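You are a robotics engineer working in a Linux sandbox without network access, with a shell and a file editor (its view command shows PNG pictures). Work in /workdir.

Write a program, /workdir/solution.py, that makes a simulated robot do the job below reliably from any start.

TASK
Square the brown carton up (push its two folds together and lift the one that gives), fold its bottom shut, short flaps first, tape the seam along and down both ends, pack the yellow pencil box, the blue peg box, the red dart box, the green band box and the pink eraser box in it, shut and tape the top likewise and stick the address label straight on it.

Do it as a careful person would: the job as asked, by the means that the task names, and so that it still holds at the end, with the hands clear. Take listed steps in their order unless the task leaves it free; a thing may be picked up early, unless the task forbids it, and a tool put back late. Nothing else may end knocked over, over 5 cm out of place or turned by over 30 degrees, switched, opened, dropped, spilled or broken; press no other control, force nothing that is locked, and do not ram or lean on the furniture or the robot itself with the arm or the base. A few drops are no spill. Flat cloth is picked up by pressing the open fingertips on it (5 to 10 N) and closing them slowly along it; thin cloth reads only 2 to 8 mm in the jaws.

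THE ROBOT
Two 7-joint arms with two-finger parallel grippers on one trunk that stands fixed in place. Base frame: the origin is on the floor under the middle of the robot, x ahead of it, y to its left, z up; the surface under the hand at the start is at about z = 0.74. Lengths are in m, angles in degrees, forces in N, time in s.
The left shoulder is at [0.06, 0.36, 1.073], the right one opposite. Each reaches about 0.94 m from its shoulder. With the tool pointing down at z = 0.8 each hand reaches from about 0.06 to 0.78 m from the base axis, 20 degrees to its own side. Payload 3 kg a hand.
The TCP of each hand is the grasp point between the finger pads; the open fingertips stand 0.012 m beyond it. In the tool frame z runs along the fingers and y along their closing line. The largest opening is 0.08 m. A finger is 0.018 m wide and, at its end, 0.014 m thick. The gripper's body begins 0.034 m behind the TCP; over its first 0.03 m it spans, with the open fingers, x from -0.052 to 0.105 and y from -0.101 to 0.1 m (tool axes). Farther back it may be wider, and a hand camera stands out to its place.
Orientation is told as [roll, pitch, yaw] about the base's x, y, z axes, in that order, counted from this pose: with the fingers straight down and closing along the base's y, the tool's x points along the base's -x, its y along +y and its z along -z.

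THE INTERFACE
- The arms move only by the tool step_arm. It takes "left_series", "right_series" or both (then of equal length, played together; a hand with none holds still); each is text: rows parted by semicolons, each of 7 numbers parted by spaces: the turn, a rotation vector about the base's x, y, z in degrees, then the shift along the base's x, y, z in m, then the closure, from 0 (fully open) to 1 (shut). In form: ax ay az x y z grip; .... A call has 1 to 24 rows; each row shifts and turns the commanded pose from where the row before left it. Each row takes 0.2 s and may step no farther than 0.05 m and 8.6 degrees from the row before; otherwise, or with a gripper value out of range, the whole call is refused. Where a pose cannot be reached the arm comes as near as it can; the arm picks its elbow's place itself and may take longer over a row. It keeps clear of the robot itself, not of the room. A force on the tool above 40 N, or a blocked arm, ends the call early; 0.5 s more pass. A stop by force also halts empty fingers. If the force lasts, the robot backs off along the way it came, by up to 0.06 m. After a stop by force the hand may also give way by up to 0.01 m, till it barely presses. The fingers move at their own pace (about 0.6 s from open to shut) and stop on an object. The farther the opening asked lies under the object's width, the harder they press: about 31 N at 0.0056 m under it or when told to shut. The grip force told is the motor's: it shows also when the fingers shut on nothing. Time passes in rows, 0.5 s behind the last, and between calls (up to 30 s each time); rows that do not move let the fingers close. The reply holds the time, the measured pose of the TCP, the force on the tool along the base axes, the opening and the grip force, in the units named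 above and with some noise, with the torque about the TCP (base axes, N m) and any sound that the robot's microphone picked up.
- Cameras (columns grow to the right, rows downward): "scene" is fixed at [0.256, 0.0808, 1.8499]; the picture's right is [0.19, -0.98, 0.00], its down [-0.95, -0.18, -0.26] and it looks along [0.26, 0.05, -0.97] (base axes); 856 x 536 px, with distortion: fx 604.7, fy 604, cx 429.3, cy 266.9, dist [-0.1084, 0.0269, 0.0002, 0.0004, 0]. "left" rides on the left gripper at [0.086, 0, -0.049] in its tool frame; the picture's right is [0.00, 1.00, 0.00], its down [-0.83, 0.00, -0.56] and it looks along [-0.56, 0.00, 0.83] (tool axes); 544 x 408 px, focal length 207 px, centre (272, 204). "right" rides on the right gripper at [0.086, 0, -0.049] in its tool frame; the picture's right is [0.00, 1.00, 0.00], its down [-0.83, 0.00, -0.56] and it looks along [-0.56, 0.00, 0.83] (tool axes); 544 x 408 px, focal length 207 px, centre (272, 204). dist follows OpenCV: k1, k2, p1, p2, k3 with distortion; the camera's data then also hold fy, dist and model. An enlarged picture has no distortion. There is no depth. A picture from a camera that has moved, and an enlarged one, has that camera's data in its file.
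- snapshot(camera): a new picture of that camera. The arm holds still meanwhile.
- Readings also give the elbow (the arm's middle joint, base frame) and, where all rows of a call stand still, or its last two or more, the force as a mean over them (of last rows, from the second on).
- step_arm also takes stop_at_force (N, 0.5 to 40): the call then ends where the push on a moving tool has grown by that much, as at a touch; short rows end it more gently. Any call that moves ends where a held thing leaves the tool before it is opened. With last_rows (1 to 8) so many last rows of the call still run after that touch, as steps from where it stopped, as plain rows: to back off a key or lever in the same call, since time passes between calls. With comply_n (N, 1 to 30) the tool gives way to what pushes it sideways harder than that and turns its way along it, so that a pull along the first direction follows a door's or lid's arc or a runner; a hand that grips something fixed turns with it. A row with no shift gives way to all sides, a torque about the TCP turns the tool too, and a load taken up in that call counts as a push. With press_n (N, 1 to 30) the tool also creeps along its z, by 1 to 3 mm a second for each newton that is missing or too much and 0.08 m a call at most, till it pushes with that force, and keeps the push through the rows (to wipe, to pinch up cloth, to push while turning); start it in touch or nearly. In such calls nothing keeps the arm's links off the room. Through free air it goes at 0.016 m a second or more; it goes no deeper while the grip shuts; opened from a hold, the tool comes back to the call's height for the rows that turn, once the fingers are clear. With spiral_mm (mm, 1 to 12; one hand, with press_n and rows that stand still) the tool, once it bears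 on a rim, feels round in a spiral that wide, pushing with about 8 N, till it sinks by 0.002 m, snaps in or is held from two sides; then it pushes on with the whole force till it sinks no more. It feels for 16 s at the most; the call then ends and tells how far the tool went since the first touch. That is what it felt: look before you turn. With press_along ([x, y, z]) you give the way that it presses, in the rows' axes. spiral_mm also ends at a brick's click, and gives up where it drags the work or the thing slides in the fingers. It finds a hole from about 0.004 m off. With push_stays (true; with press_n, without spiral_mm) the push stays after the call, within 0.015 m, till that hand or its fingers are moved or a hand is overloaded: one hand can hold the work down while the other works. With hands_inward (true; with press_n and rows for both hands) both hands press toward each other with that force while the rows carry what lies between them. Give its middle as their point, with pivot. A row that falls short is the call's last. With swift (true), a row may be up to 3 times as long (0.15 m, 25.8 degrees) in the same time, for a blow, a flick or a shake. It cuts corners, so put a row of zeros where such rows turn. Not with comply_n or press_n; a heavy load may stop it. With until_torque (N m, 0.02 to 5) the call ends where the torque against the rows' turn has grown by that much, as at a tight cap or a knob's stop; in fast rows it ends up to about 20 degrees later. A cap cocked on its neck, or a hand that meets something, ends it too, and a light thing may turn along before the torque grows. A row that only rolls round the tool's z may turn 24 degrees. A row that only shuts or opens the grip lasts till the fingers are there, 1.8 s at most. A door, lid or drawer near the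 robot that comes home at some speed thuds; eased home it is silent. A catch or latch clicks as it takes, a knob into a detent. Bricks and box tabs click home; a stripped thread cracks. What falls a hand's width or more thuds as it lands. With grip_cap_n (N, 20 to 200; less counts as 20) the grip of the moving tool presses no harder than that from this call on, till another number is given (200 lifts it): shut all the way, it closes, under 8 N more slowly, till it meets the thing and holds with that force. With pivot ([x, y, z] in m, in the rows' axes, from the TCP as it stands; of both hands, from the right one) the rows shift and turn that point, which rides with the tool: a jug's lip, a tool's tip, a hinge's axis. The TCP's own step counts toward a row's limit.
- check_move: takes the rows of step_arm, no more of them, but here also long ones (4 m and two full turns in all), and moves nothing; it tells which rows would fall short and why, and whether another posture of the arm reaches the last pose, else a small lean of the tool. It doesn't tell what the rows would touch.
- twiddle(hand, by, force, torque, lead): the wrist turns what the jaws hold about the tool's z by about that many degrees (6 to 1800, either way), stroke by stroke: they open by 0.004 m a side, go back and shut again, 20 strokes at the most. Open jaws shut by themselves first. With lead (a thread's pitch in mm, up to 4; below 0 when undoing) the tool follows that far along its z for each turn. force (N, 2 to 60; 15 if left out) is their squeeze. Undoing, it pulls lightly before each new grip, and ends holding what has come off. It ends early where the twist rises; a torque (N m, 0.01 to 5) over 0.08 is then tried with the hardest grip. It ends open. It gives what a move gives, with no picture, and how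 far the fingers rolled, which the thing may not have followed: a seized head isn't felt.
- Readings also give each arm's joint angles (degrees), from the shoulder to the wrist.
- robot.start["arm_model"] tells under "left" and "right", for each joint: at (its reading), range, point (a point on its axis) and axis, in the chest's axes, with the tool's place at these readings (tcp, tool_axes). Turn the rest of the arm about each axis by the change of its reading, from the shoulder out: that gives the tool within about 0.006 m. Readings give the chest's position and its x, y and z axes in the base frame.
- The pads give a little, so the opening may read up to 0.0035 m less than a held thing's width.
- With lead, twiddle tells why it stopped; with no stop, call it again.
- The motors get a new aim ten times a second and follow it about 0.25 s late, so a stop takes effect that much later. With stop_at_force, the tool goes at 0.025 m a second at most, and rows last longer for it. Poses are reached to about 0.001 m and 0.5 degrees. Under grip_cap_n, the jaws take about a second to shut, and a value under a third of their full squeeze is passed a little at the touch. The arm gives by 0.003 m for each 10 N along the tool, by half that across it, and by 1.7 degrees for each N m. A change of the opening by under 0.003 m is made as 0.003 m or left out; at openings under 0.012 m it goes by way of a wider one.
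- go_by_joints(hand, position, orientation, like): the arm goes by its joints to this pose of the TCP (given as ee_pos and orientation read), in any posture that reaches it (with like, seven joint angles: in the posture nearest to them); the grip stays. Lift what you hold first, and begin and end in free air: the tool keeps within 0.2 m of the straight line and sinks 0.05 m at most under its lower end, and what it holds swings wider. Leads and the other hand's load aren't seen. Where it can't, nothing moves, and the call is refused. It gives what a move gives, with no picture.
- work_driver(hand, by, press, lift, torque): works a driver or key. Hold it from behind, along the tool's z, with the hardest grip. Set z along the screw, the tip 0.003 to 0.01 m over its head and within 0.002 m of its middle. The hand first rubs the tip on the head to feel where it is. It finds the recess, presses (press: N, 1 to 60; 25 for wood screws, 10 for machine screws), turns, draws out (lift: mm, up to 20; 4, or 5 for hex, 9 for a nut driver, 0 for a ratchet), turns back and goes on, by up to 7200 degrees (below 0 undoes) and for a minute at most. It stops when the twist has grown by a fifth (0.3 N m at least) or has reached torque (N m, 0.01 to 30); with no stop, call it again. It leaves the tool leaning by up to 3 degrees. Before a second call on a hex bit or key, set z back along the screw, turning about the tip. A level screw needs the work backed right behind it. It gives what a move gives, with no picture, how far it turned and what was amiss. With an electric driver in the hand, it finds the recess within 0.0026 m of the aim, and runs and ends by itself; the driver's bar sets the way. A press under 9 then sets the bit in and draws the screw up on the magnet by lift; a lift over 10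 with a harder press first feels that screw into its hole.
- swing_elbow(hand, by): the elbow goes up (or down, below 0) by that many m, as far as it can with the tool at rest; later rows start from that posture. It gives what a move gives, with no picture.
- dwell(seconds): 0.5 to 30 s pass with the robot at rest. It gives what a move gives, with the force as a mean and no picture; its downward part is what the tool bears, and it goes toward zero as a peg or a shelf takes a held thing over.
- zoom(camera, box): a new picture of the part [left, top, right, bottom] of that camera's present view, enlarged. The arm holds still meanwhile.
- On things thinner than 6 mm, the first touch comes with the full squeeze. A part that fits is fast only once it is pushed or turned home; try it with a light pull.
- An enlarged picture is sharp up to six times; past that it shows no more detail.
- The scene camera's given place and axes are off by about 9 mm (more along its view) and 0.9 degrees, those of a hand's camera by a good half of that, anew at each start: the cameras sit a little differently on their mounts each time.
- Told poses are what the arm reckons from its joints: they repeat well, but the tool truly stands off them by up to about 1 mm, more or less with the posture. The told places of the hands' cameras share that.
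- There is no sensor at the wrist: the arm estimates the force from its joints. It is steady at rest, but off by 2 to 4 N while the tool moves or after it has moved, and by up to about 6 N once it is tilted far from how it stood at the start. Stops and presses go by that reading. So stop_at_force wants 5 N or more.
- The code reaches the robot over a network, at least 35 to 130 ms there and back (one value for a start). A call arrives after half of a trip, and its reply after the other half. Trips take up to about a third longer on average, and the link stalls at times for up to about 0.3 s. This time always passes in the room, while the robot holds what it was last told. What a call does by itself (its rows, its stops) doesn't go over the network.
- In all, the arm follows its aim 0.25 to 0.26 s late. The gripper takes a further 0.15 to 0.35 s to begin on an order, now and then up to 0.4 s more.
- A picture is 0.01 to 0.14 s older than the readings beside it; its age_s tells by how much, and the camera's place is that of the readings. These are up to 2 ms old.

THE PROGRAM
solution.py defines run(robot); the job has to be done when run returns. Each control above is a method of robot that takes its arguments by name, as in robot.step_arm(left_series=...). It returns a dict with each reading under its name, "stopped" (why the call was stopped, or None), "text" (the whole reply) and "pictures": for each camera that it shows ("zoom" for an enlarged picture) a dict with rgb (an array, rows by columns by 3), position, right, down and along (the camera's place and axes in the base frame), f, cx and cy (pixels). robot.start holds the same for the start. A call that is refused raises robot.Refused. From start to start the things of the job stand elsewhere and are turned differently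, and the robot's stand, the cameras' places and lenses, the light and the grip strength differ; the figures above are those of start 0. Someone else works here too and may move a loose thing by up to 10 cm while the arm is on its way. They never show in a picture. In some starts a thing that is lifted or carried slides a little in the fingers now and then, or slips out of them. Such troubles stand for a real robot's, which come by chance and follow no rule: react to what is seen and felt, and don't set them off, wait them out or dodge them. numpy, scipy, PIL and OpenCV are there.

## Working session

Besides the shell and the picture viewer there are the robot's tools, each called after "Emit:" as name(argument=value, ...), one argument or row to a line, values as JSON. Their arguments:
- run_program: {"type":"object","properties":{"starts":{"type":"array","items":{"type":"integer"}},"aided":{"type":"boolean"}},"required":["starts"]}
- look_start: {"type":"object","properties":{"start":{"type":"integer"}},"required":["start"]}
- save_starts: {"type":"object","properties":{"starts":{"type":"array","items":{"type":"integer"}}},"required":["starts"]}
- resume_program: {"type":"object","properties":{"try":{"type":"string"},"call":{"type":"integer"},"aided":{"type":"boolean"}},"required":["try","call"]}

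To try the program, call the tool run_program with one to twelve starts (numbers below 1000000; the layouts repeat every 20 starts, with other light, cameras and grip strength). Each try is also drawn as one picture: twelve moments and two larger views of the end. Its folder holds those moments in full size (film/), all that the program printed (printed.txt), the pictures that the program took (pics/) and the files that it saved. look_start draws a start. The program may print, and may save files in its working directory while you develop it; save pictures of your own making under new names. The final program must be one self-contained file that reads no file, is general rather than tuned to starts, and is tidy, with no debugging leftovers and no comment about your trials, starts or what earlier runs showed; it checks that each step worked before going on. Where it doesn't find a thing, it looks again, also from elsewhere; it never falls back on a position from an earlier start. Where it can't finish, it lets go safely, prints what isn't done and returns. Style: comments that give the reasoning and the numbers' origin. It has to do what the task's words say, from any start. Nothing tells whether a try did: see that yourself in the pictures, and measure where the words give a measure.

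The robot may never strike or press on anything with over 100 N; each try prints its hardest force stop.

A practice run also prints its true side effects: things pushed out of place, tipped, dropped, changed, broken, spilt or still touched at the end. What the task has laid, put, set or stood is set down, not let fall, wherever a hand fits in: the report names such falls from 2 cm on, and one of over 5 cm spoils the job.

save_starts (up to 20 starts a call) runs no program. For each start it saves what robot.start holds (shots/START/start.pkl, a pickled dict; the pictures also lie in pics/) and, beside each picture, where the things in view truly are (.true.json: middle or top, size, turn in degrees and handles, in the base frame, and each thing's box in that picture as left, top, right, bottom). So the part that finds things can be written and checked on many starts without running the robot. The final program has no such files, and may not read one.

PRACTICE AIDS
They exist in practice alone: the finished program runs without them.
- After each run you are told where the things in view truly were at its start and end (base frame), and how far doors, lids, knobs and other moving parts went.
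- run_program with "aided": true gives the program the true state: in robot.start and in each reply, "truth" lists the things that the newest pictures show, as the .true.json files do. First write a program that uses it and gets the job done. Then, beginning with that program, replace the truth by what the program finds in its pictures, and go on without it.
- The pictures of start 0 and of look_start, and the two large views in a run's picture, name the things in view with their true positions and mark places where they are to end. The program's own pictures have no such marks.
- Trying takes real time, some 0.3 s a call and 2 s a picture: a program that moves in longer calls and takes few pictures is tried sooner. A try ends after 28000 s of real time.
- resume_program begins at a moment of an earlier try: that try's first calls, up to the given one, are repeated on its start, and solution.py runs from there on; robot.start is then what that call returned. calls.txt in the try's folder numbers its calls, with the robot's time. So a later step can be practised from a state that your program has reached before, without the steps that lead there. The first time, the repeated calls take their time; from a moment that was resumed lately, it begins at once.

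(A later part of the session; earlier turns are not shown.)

```bash
cd /workdir; ls; ls dev
```

```text
dev
pics
runs
shots
show_true.py
solution.py
start0
b.sh
col.py
core.py
devlib.py
dry.py
e.sh
fake.py
keep.py
kin.py
lay.py
mont.py
motion.py
rect.py
st1.py
st2.py
xlib.py
```

```bash
cd /workdir; cat dev/core.py; cat dev/motion.py
```

```text
import math

import cv2
import numpy as np
from scipy.optimize import least_squares
from scipy.spatial.transform import Rotation

# ---------------------------------------------------------------- geometry

X, Y, Z = np.eye(3)
DOWN = np.diag([-1.0, 1.0, -1.0])  # tool axes at roll = pitch = yaw = 0
TABLE = 0.74


def vec(*values):
    return np.array(values, float)


def unit(v):
    return np.asarray(v, float) / np.linalg.norm(v)


def sin(degrees):
    return np.sin(np.radians(degrees))


def cos(degrees):
    return np.cos(np.radians(degrees))


def heading(degrees):
    return vec(cos(degrees), sin(degrees), 0)


def wrap(degrees, period=360):
    return (degrees + period / 2) % period - period / 2


def rot(axis, degrees):
    return Rotation.from_rotvec(unit(axis) * np.radians(degrees)).as_matrix()


def turn_between(a, b):
    """Rotation vector (degrees, base axes) that takes the axes a to the axes b."""
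    return Rotation.from_matrix(b @ np.swapaxes(a, -1, -2)).as_rotvec(degrees=True)


def tool_axes(z, x):
    """Tool axes with the fingers along z and the camera on the side of x."""
    z = unit(z)
    x = unit(x - z * (x @ z))
    return np.c_[x, np.cross(z, x), z]


def grid(xs, ys, zs):
    return np.array([(x, y, z) for x in xs for y in ys for z in zs], float)


def split(start, goal, step, turn):
    """Poses after start up to goal, in equal steps of at most step m and turn degrees."""
    w = turn_between(start[1], goal[1])
    n = max(1, math.ceil(max(np.linalg.norm(goal[0] - start[0]) / step, np.linalg.norm(w) / turn) - 1e-6))
    return n, lambda f: (start[0] + (goal[0] - start[0]) * f,
                         Rotation.from_rotvec(w * f, degrees=True).as_matrix() @ start[1])


class Failed(Exception):
    """A step did not work; the text says what was seen or felt."""


# ---------------------------------------------------------------- arm model
# step_arm keeps the arms off each other but not off the room, and the room's wall runs
# close by the left shoulder. So the program carries a model of the arms and chooses, before
# each stretch of work, a posture from which that stretch stays clear of everything.

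# Link lengths and ranges are those of robot.start["arm_model"] with all joints turned to zero.
JOINT_LOW = vec(-164, -99, -164, 6, -164, -33, -209)
JOINT_HIGH = vec(164, 99, 164, 174, 164, 179, 119)
UPPER_ARM, FOREARM, WRIST = vec(0.0825, 0, 0.316), vec(-0.0825, 0, 0.384), vec(-0.088, 0, 0.207)

# Balls (x, y, z, radius) that fill the right arm's outline, link by link; the left arm is its
# mirror image. Each list is told from the joint that carries it, the last from the TCP.
LINK_BALLS = [np.array(balls) for balls in (
    [(0, 0.06, 0, 0.062), (0, -0.06, 0, 0.062), (0, 0, -0.1, 0.062)],
    [(0, 0, 0.1, 0.062), (0, 0, 0.16, 0.06), (0, 0, 0.22, 0.06)],
    [(0, 0.068, 0, 0.056), (0, 0, 0, 0.056), (0, -0.068, 0, 0.056), (-0.05, 0, -0.04, 0.055)],
    [(-0.05, 0, 0.04, 0.055), (-0.0825, 0, 0.1, 0.06), (-0.0825, 0, 0.16, 0.06)],
    [(0, 0.04, -0.18, 0.05), (0, 0.075, -0.13, 0.035), (0, 0.09, -0.08, 0.033), (0, 0.075, 0, 0.055)],
    [(0, 0, 0, 0.052), (-0.045, 0, 0, 0.05), (-0.088, 0, -0.035, 0.048), (-0.088, 0, 0.01, 0.048)],
    [(0, y, z, 0.024) for y in (-0.08, -0.04, 0, 0.04, 0.08) for z in (-0.056, -0.085)]
    + [(0.092, 0, -0.066, 0.026), (-0.04, 0, -0.063, 0.02), (0, 0, -0.125, 0.046), (0, 0, -0.16, 0.046),
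       (0, 0, -0.005, 0.017)])]
SHOULDER_BALLS = 6  # so many of them make up the shoulder and the upper arm,
ARM_BALLS = 21  # and so many the arm without its hand


def about(axis, degrees):
    """Stack of rotations about the y (1) or z (2) axis."""
    c, s = cos(degrees), sin(degrees)
    m = np.zeros(np.shape(c) + (3, 3))
    i, j = (axis + 1) % 3, (axis + 2) % 3
    m[..., axis, axis], m[..., i, i], m[..., j, j], m[..., j, i], m[..., i, j] = 1, c, c, s, -s
    return m


def joint_margin(q):
    return np.minimum(q - JOINT_LOW, JOINT_HIGH - q).min(-1)


class Arm:
    """One arm: its model, the pose it was last told and what it carries."""

    def __init__(self, name, chest):
        self.name = name
        self.sign = 1 if name == "right" else -1
        self.shoulder = chest + vec(0.06, -0.36 * self.sign, 0)
        self.load = np.zeros((0, 4))  # balls round what the hand holds, in tool axes
        self.pose = self.grip = self.joints = self.measured = self.force = self.width = None

    def links(self, q):
        """Origin and axes of each link, for any stack of postures."""
        axes, R = [], np.eye(3)
        for i in range(7):
            R = R @ (about(1, q[..., i]) if i % 2 else about(2, self.sign * q[..., i]))
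            axes.append(R)
        shoulder = self.shoulder + np.zeros(q.shape[:-1] + (3,))
        elbow = shoulder + axes[2] @ UPPER_ARM
        wrist = elbow + axes[3] @ FOREARM
        return [shoulder, shoulder, elbow, elbow, wrist, wrist, wrist + axes[5] @ WRIST], axes

    def balls(self, q):
        """Centres and radii of the balls round the arm and its load."""
        sets = [b * vec(1, self.sign, 1, 1) for b in LINK_BALLS]
        sets[-1] = np.r_[sets[-1], self.load]
        centres = [o[..., None, :] + b[:, :3] @ np.swapaxes(R, -1, -2) for o, R, b in zip(*self.links(q), sets)]
        return np.concatenate(centres, -2), np.concatenate(sets)[:, 3]

    def postures(self, pose):
        """All postures that reach a pose, in closed form, for every second degree of the last joint."""
        q7 = np.arange(JOINT_LOW[6], JOINT_HIGH[6], 2.0)
        hand = pose[1] @ about(2, -self.sign * q7)
        reach = pose[0] - self.shoulder - hand @ WRIST
        upper, fore = np.linalg.norm(UPPER_ARM), np.linalg.norm(FOREARM)
        with np.errstate(invalid="ignore"):  # out of reach gives NaN, which the last line drops
            q4 = np.degrees(np.arccos(((reach ** 2).sum(1) - upper ** 2 - fore ** 2) / (2 * upper * fore))
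                            + np.arcsin(UPPER_ARM[0] / upper) - np.arcsin(FOREARM[0] / fore))
            a, b = about(1, -q4) @ UPPER_ARM + FOREARM, np.einsum("nji,nj->ni", hand, reach)
            roll = np.degrees(np.arcsin(-b[:, 1] / a[:, 0]))
            found = []
            for q5 in (roll, 180 - roll):
                q6 = np.degrees(np.arctan2(a[:, 0] * cos(q5), a[:, 2]) - np.arctan2(b[:, 0], b[:, 2]))
                m = hand @ np.swapaxes(about(1, q4) @ about(2, q5) @ about(1, q6), 1, 2)
                for k in (1, -1):
                    q1, q2, q3 = np.degrees([np.arctan2(k * m[:, 1, 2], k * m[:, 0, 2]), k * np.arccos(m[:, 2, 2]),
                                             np.arctan2(k * m[:, 2, 1], -k * m[:, 2, 0])])
                    found.append(np.c_[wrap(np.c_[self.sign * q1, q2, self.sign * q3, q4, self.sign * q5, q6]), q7])
            found = np.concatenate(found)
            return found[joint_margin(found) > 0]

    def follow(self, q, poses):
        """Postures along a path of rows, which the arm follows with the least turning of its joints."""
        path = [q]
        for start, goal in zip(poses, poses[1:]):
            n, at = split(start, goal, 0.04, 8)
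            for k in range(1, n + 1):
                p, R = at(k / n)
                for _ in range(2):
                    origins, axes = self.links(q)
                    spin = np.stack([A[..., 1] if i % 2 else self.sign * A[..., 2] for i, A in enumerate(axes)], -2)
                    lever = origins[6][..., None, :] - np.stack(origins[:1] * 3 + origins[3:], -2)
                    J = np.concatenate([np.cross(spin, lever), spin], -1)
                    error = np.concatenate([p - origins[6], np.radians(turn_between(axes[6], R))], -1)
                    gain = np.linalg.solve(np.swapaxes(J, -1, -2) @ J + 1e-5 * np.eye(6), error[..., None])
                    q = q + np.degrees(J @ gain)[..., 0]
                path.append(q)
        return np.stack(path, -2)


# ---------------------------------------------------------------- moving


def gap(a, b):
    """Least distance between two sets of balls, for each posture of the first."""
    apart = np.linalg.norm(a[0][..., :, None, :] - b[0], axis=-1)
    return (apart - a[1][:, None] - b[1]).min((-1, -2))


class Mover:
    """The robot's controls in terms of poses (TCP, tool axes), with the checks that they lack."""

    def __init__(self, robot):
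        self.robot = robot
        reading = robot.dwell(seconds=0.5)
        self.left, self.right = (Arm(name, np.array(reading["chest position"])) for name in ("left", "right"))
        self.arms = (self.left, self.right)
        self.sounds = []
        self.wall = 0.51  # y of the room's wall: just beside the left shoulder till it has been seen
        self.leaflet = 0.62  # x of the leaflet's foot, likewise at its nearest
        self.blocks = {}  # things that stand in the way, as (lowest corner, highest corner)
        self.read(reading)
        for arm in self.arms:
            arm.pose = arm.measured
            arm.grip = 1.0 if reading[arm.name + "_gripper_force"] > 5 else float(np.clip(1 - arm.width / 0.08, 0, 1))

    def read(self, reply):
        for arm in self.arms:
            turn = Rotation.from_euler("xyz", reply[arm.name + "_orientation"], degrees=True)
            arm.measured = (np.array(reply[arm.name + "_ee_pos"]), turn.as_matrix() @ DOWN)
            arm.joints = np.array(reply[arm.name + "_joint angles"])
            arm.force = np.array(reply[arm.name + "_ft_force"])
            arm.width = reply[arm.name + "_width"]
        for line in reply["text"].split("\n"):
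            if line.startswith("heard"):
                self.sounds += line.split(":", 1)[1].replace(",", " ").split()
        return reply

    def other(self, arm):
        return self.right if arm is self.left else self.left

    def wait(self, seconds=0.5):
        self.read(self.robot.dwell(seconds=seconds))

    def rows(self, ways, step=0.045, turn=8.0, **options):
        """Take one hand, or both in step, through poses (TCP, axes[, closure]); tell if a touch ended it."""
        ways = {arm: [way] if isinstance(way, tuple) else way for arm, way in ways.items()}
        lines = {arm: [] for arm in ways}
        for i in range(len(next(iter(ways.values())))):
            legs = {arm: split(lines[arm][-1] if i else arm.pose, way[i], step, turn) for arm, way in ways.items()}
            n = max(leg[0] for leg in legs.values())
            for arm, way in ways.items():
                grip = way[i][2] if len(way[i]) > 2 else lines[arm][-1][2] if i else arm.grip
                lines[arm] += [(*legs[arm][1](k / n), grip) for k in range(1, n + 1)]
        self.audit(lines)  # DEV
        for first in range(0, len(next(iter(lines.values()))), 24):
            series = {}
            for arm, line in lines.items():
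                text = []
                for p, R, arm.grip in line[first:first + 24]:
                    text.append(" ".join(f"{v:.6f}" for v in (*turn_between(arm.pose[1], R), *(p - arm.pose[0]), arm.grip)))
                    arm.pose = (p, R)
                series[arm.name + "_series"] = "; ".join(text)
            stopped = self.read(self.robot.step_arm(**series, **options))["stopped"]
            if stopped or "press_n" in options:
                for arm in lines:
                    arm.pose = arm.measured
            if stopped:
                if "stop_at_force" in options and "blocked" not in stopped:
                    return True
                raise Failed("the arm was stopped: " + stopped)
        return False

    def line(self, arm, poses, **options):
        return self.rows({arm: poses}, **options)

    def shift(self, arm, by, **options):
        return self.line(arm, (arm.pose[0] + by, arm.pose[1]), **options)

    def jaws(self, arm, opening):
        """Set the opening (m) and wait for the fingers."""
        self.line(arm, (*arm.pose, 1 - opening / 0.08))
        self.wait()

    def room(self, arm, q, in_transit):
        """Clearance of postures, 1 being ample and 0 a touch or a joint at its end.

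        At work the hand is meant to be near things, so then only the arm is kept off them.
        """
        centres, radii = arm.balls(q)
        x, y, z = np.moveaxis(centres, -1, 0)
        # The leaflet is 0.265 m high and leans back by 0.193 m, which gives its normal.
        free = np.maximum(0.81 * (self.leaflet - x) + 0.59 * (z - TABLE), z - TABLE - 0.265)
        free = np.minimum(free, z - TABLE - 0.08)  # the label feeder is the tallest of the low things
        free = np.minimum(free, x + 0.2)  # what stands behind the robot is never seen
        for low, high in self.blocks.values():
            free = np.minimum(free, np.linalg.norm(np.clip(centres, low, high) - centres, axis=-1))
        free = (free - radii)[..., :None if in_transit else ARM_BALLS].min(-1)
        own = np.linalg.norm(centres[..., ARM_BALLS - 4:, None, :] - centres[..., None, :SHOULDER_BALLS, :], axis=-1)
        own = (own - radii[ARM_BALLS - 4:, None] - radii[:SHOULDER_BALLS]).min((-1, -2))
        other = self.other(arm)
        # Nearer than about 0.02 m to itself the robot swings an elbow away, on the left into the wall.
        return np.stack([joint_margin(q) / 20, (self.wall - (y + radii).max(-1)) / 0.025, free / 0.03,
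                         (own - 0.015) / 0.04, (gap((centres, radii), other.balls(other.joints)) - 0.02) / 0.04])

    def is_clear(self, arm, postures):
        """Whether the straight way in joint space through postures is free. Its ends may lie near things."""
        f = np.linspace(0, 1, 13)[:, None]
        way = np.concatenate([a + (b - a) * f for a, b in zip(postures, postures[1:])])
        tcp = arm.links(way)[0][6]
        gone = np.r_[0, np.cumsum(np.linalg.norm(np.diff(tcp, axis=0), axis=1))]
        room = self.room(arm, way, True)[1:]
        needed = np.minimum(0.4, np.minimum(room[:, :1] + gone / 0.15, room[:, -1:] + (gone[-1] - gone) / 0.15))
        return (room > needed - 0.1).all() and tcp[:, 2].min() > min(tcp[0, 2], tcp[-1, 2]) - 0.03

    def choose(self, arm, poses):
        """Postures for the first pose, ranked by the clearance on the rows through the others."""
        q = arm.postures(poses[0])
        q = q[(np.abs(q[:, 0]) < 100) & (np.abs(q[:, 2]) < 130)]  # upper arm neither behind the back nor wrung
        if not len(q):
            return q, q[:, 0]
        q = q[::max(1, len(q) // 70)]
        path = arm.follow(q, poses)
        keep = np.unique(np.linspace(0, path.shape[1] - 1, 12).round().astype(int))
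        clear = np.minimum(self.room(arm, path[:, keep], False).min((0, 2)), joint_margin(path).min(1) / 20)
        order = np.argsort(np.abs(q - arm.joints).sum(1) / 2000 + np.abs(q[:, 2]) / 400 - np.minimum(clear, 1))
        return q[order], clear[order]

    def reach(self, arm, poses):
        """Go through free air to the first pose, in a posture that suits the rows through the others."""
        poses = [poses] if isinstance(poses, tuple) else poses
        options, clear = self.choose(arm, poses)
        goals = options[clear > max(0, clear.max(initial=0) - 0.35)][:6]
        self.plan_note(arm, options, clear)  # DEV
        for _ in range(3):
            ways = self.ways(arm, goals, poses[0])
            way = next((w for w in ways if self.is_clear(arm, [arm.joints] + w)), None)
            if way is None:
                break
            try:
                for q in way:
                    self.swing(arm, q)
                return
            except self.robot.Refused as refusal:
                print("  !refused", refusal, np.round(arm.joints), np.round(q))  # DEV
                goals = goals[np.abs(goals - way[-1]).max(1) > 10]
        raise Failed(f"the {arm.name} arm finds no clear way to {np.round(poses[0][0], 2)}")

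    def swing(self, arm, goal):
        """Go straight in joint space, in pieces so nearly straight for the tool that go_by_joints keeps to them."""
        start = arm.joints
        tcp = arm.links(start + (goal - start) * np.linspace(0, 1, 9)[:, None])[0][6]
        if np.linalg.norm(tcp - np.linspace(tcp[0], tcp[-1], 9), axis=1).max() > 0.12 or \
                tcp[:, 2].min() < min(tcp[0, 2], tcp[-1, 2]) - 0.03 or np.abs(goal - start).max() > 150:
            self.swing(arm, (start + goal) / 2)
            return self.swing(arm, goal)
        origins, axes = arm.links(goal)
        angles = Rotation.from_matrix(axes[6] @ DOWN).as_euler("xyz", degrees=True)
        reply = self.read(self.robot.go_by_joints(
            hand=arm.name, position=origins[6].tolist(), orientation=angles.tolist(), like=goal.tolist()))
        arm.pose = (origins[6], axes[6])
        self.way_note(arm, goal)  # DEV
        if reply["stopped"]:
            arm.pose = arm.measured
            raise Failed("the arm was stopped: " + reply["stopped"])

    def ways(self, arm, goals, pose):
        """Ways to the goal postures: straight first, then over higher and higher poses."""
        for q in goals:
            yield [q]
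        for rise in (0.06, 0.12, 0.2):
            above_start = arm.follow(arm.joints, [arm.pose, (arm.pose[0] + rise * Z, arm.pose[1])])[-1]
            for q in goals:
                above_goal = arm.follow(q, [pose, (pose[0] + rise * Z, pose[1])])[-1]
                for way in ([above_goal, q], [above_start, q], [above_start, above_goal, q]):
                    if min(map(joint_margin, way)) > 2:
                        yield way
        for q in goals:
            for q1 in (15, 35, -5):  # over a folded posture with the hand high up
                yield [vec(q1, -20, 0, 125, 0, 75, (q[6] + arm.joints[6]) / 2), q]
```

```bash
cd /workdir; cat dev/devlib.py; echo ------; cat dev/keep.py; echo ------; cat dev/e.sh; echo -----; cat dev/dry.py; echo -----; cat dev/fake.py | head -60; cat /tmp/k0.py
```

```text
# ---- development aids (left out of the final file)
np.set_printoptions(precision=4, suppress=True, linewidth=200)
A=vec; T0=TABLE
def f3(v,n=1): return '('+','.join(f'{x:.{n}f}' for x in v)+')'
def _audit(s,lines):
    for arm,line in lines.items():
        path=arm.follow(arm.joints,[arm.pose]+line); r=s.room(arm,path,False).min(1)
        if len(lines)>1: r=r[:4]
        if r.min()<.0 and getattr(s,'warned',0)<6: s.warned=getattr(s,'warned',0)+1; print('  !audit',arm.name,'lim/wall/free/own/other',f3(r,2),f3(line[-1][0],3),f3(path[-1],0))
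Mover.audit=_audit
Mover.plan_note=lambda s,arm,o,c: (len(c)==0 or c.max()<.5) and print('  !plan',arm.name,f3(c[:3],2),len(o) and f3(o[0],0))
Mover.way_note=lambda s,arm,q: np.abs(q-arm.joints).max()>4 and print('  !way',arm.name,f3(q,0),f3(arm.joints,0))
def _show(s,tag='',*arms):
    print(f'[{tag}]'+''.join(f" |{a.name[0].upper()} {f3(a.measured[0]*1000,0)} e{f3((a.measured[0]-a.pose[0])*1000)} F{f3(a.force)} w{a.width*1000:.1f}" for a in arms or s.arms),*s.sounds); s.sounds.clear()
Mover.show=_show
def _look(s,p,w=0.5,c='scene'):
    if c=='scene':
        if not hasattr(s,'cam'): s.cam=s.robot.start.get('pictures',{}).get('scene') or s.robot.snapshot(camera='scene')['pictures']['scene']
        k=s.cam
    else:
        P,R=getattr(s,c).measured; k=dict(position=P+R@A(.086,0,-.049),right=R@Y,down=R@A(-.827,0,-.562),along=R@A(-.562,0,.827),f=206.9,cx=272,cy=204)
    d=np.asarray(p)-k['position']; z=d@k['along']; u=k['cx']+k['f']*(d@k['right'])/z; v=k['cy']+k['f']*(d@k['down'])/z; a=k['f']*w/2/z
    W,H=(856,536) if c=='scene' else (544,408); a=min(a,W/2); b=a*H/W
    u=min(max(u,a),W-a); v=min(max(v,b),H-b)
    r=s.robot.zoom(camera=c,box=[int(max(0,u-a)),int(max(0,v-b)),int(min(W,u+a)),int(min(H,v+b))])
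    s.truth={t['name'].replace('brown carton ',''):t for t in r.get('truth',[])}
    T=s.truth; print('   ',{k.replace(' flap','').replace('bottom','b').replace('top','t'):v['now'] for k,v in T.items() if 'now' in v and(abs(v['now'])>2.5 and abs(v['now']-90)>1.5)}, [T['brown carton'][k] for k in('centre','yaw','tilt')] if 'brown carton' in T else '')
    return r['pictures']['zoom']
Mover.look=_look
Mover.q=lambda s: print('   q',f3(s.left.joints,0),f3(s.right.joints,0))
def rectpose(b,z):
    T=b.truth
    if 'brown carton' in T: b.front=T['brown carton']
    f=np.array(b.front['centre']); s=heading(b.front['yaw']); s=-s if s[0]>0 else s; n=np.cross(Z,s); c=f+n*.07175; c[2]=z
    return c,s,n
def handR(side,n,tau,pitch=0): return rot(n,pitch)@tool_axes(-side*n*sin(tau)-Z*cos(tau),-side*n*cos(tau)+Z*sin(tau))
TIP=A(.009,0,.012)
------
def flipW(c,s,c1,tau=58,g0=40,grip=(.05,.022)):
    n=np.cross(Z,s)
    def st(f,pre,up=0,side=1):
        Q=rot(n,-90*f); cc=c+(c1-c)*f; cc[2]=T0+.116*cos(90*f)+.1035*sin(90*f)+up
        R=Q@handR(side,n,tau,g0); return cc+Q@(s*grip[0]+Z*grip[1]+side*n*(.0735-pre))-R@TIP,R,.75
    return st
def flipH(c,s,c1,dirn=1,l0=42,l1=30,cam=-1,depth=.062):
    """half turn; cam=-1: camera under the hand at the start"""
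    n=np.cross(Z,s)
    def st(f,pre,side=1,up=0):
        Q=rot(n,-dirn*180*f); cc=c+(c1-c)*f; a=180*f
        low=max(.1035*sin(a)+(.1645-depth)*cos(a),.1035*sin(a)-depth*cos(a))
        cc[2]=T0+low+up+.025*sin(a)**.5 if 0<f<1 else T0+low+up
        lam=l0+(-l1-l0)*f; e=np.clip(lam/3,-1,1)
        R=Q@tool_axes(-side*n*cos(lam)-Z*sin(lam),cam*Z)
        return cc+side*n*(.0735-pre)+Q@Z*.009*e-R@A(cam*.009*e,0,.012),R,0
    return st
def tumble(c0,B0,c1,B1,ends,clear,N=13):
    """(centre, rotation) along a turn; ends = extent along B's third axis"""
    w=turn_between(B0,B1); corners=grid((-.1035,.1035),(-.0735,.0735),ends)@B0.T; o=[]
    for f in np.linspace(0,1,N):
        Q=Rotation.from_rotvec(w*f,degrees=True).as_matrix(); c=c0+(c1-c0)*f
        c[2]=T0-(corners@Q.T)[:,2].min()+clear*min(1,4*f,4*(1-f)+.1); o.append((c,Q))
    return o
def quarter(b,c,s,c1,s1):
    n=np.cross(Z,s); B0=np.c_[s,n,Z]; n1=np.cross(Z,s1); B1=np.c_[Z,n1,-s1]
    way=tumble(c,B0,c1,B1,(-.1155,.049),.02)
    def P(arm,k,pre,up=0):
        cc,Q=way[k]; R=Q@rot(n,25)@tool_axes(-arm.sign*n*cos(8)-Z*sin(8),Z)
        return cc+Q@(s*.035+Z*.005+arm.sign*n*(.0735-pre))-R@A(.009,0,.012)+Z*up,R,.3
    b.blocks['carton']=(c-A(.11,.08,.2),c+A(.11,.08,.05))
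    for arm in b.arms: b.reach(arm,[P(arm,0,-.04,.1)]+[P(arm,k,0) for k in(0,4,8,12)]+[P(arm,12,-.04,.1)])
    del b.blocks['carton']; b.q()
    def to(*a,**k): b.rows({h:P(h,*a) for h in b.arms},**k)
    to(0,-.025); to(0,.007,step=.008); b.show('press')
    b.rows({h:[P(h,k,.007) for k in range(1,13)] for h in b.arms},step=.02); b.show('turned'); b.look(c,.6)
    to(12,-.025,step=.01); to(12,-.04,.1); b.q()
def standup(b,c,B0,c1,B1,ends,eps=35):
    """B0: s (pointing up), n, u (toward the robot); the left hand pinches the right long flap"""
    s,n,u=B0.T; L=b.left; g=c+n*.07175+u*.1075+s*.045; R=tool_axes(-u*cos(eps)-s*sin(eps),s*cos(eps)-u*sin(eps))
    way=[(cc+Q@(g-c),Q@R) for cc,Q in tumble(c,B0,c1,B1,ends,.008,16)]
    b.blocks['carton']=(c-A(.12,.08,.2),c+A(.12,.08,.11))
    b.reach(L,[(g+u*.06+Z*.1,R),(g+u*.04,R)]+way[::3]); b.q(); del b.blocks['carton']
    b.line(L,[(g+u*.04,R,.55),(g,R)],step=.025); b.jaws(L,0); b.show('pinch',L)
    b.line(L,way[1:],step=.03); b.show('stood',L); b.jaws(L,.03); b.shift(L,Z*.06)
------
#!/bin/bash
# experiment: core + motion + devlib + stdin (def main(b))
cd /workdir; cat dev/core.py dev/motion.py dev/devlib.py dev/keep.py - > solution.py
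cat >> solution.py <<'F'
def run(robot):
    b=Mover(robot); b.wall=.52; b.leaflet=.69
    try: main(b,b.left,b.right)
    except Failed as e: print('ABORT',e); b.show(); b.q(); b.look(A(.48,0,.85),.9)
F
-----
import sys,time; sys.path.insert(0,'/workdir/dev'); import fake
ns={}; exec(open('/workdir/solution.py').read(),ns); ns['Mover'].look=lambda *a,**k:None; ns['Mover'].truth={}
t=time.time(); r=fake.make(ns,eval(sys.argv[1]),eval(sys.argv[2])); ns['run'](r); print('cpu',time.time()-t,'robot',r.t)
-----
"""kinematic stand-in for the robot: dry runs of motion code"""
import numpy as np,re
def make(ns,ql,qr,gl=1,gr=1):
    Arm,Rotation,DOWN=ns['Arm'],ns['Rotation'],ns['DOWN']
    class Fake:
        class Refused(Exception): pass
        def __init__(s):
            s.a={h:Arm(h,np.array([0,0,1.073])) for h in('left','right')}; s.q={'left':np.array(ql,float),'right':np.array(qr,float)}; s.g={'left':gl,'right':gr}; s.start={}; s.t=0; s.calls=0
            s.cmd={h:s.fk(h) for h in s.a}
        def fk(s,h): o,a=s.a[h].links(s.q[h]); return o[6],a[6]
        def rep(s):
            s.calls+=1; r={'chest position':[0,0,1.073],'text':'','stopped':None,'time':s.t}
            for h in s.a:
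                p,R=s.fk(h); r[h+'_ee_pos']=p; r[h+'_orientation']=Rotation.from_matrix(R@DOWN).as_euler('xyz',degrees=True); r[h+'_joint angles']=s.q[h]; r[h+'_ft_force']=[0,0,0]; r[h+'_moment']=[0,0,0]; r[h+'_width']=.08*(1-s.g[h]); r[h+'_gripper_force']=0
            return r
        def dwell(s,seconds): s.t+=seconds; return s.rep()
        def go_by_joints(s,hand,position,orientation,like): s.t+=1+np.abs(s.q[hand]-like).max()/60; s.q[hand]=np.array(like); s.cmd[hand]=s.fk(hand); return s.rep()
        def step_arm(s,**k):
            for h in s.a:
                if h+'_series' in k:
                    P=[s.cmd[h]]; rows=k[h+'_series'].split(';')
                    for row in rows:
                        v=np.array(row.split(),float); assert np.linalg.norm(v[:3])<=8.6 and np.linalg.norm(v[3:6])<=.05 and 0<=v[6]<=1,row
                        P.append((P[-1][0]+v[3:6],Rotation.from_rotvec(v[:3],degrees=True).as_matrix()@P[-1][1])); s.g[h]=v[6]
                    s.q[h]=s.a[h].follow(s.q[h],P)[-1]; s.cmd[h]=P[-1]
            s.t+=.5+.2*len(rows); return s.rep()
    return Fake()
import sys; sys.path.insert(0,'/workdir/dev')
ns={}; exec(''.join(open('/workdir/dev/'+f).read() for f in('core.py','motion.py','devlib.py','keep.py')),ns); globals().update(ns)
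import fake,itertools
r=fake.make(ns,[5,-31,4,153,2,59,-83],[9,-31,1,153,1,59,9]); b=Mover(r); b.wall=.52; b.leaflet=.63; L,Rr=b.arms
def best(arm,P,put=False):
    q,cl=b.choose(arm,P)
    if not len(q): return -9,None,None
    path=arm.follow(q[0],P)
    if put: arm.joints=path[-1]
    return cl[0],q[0],b.room(arm,path,False).min(1)
```

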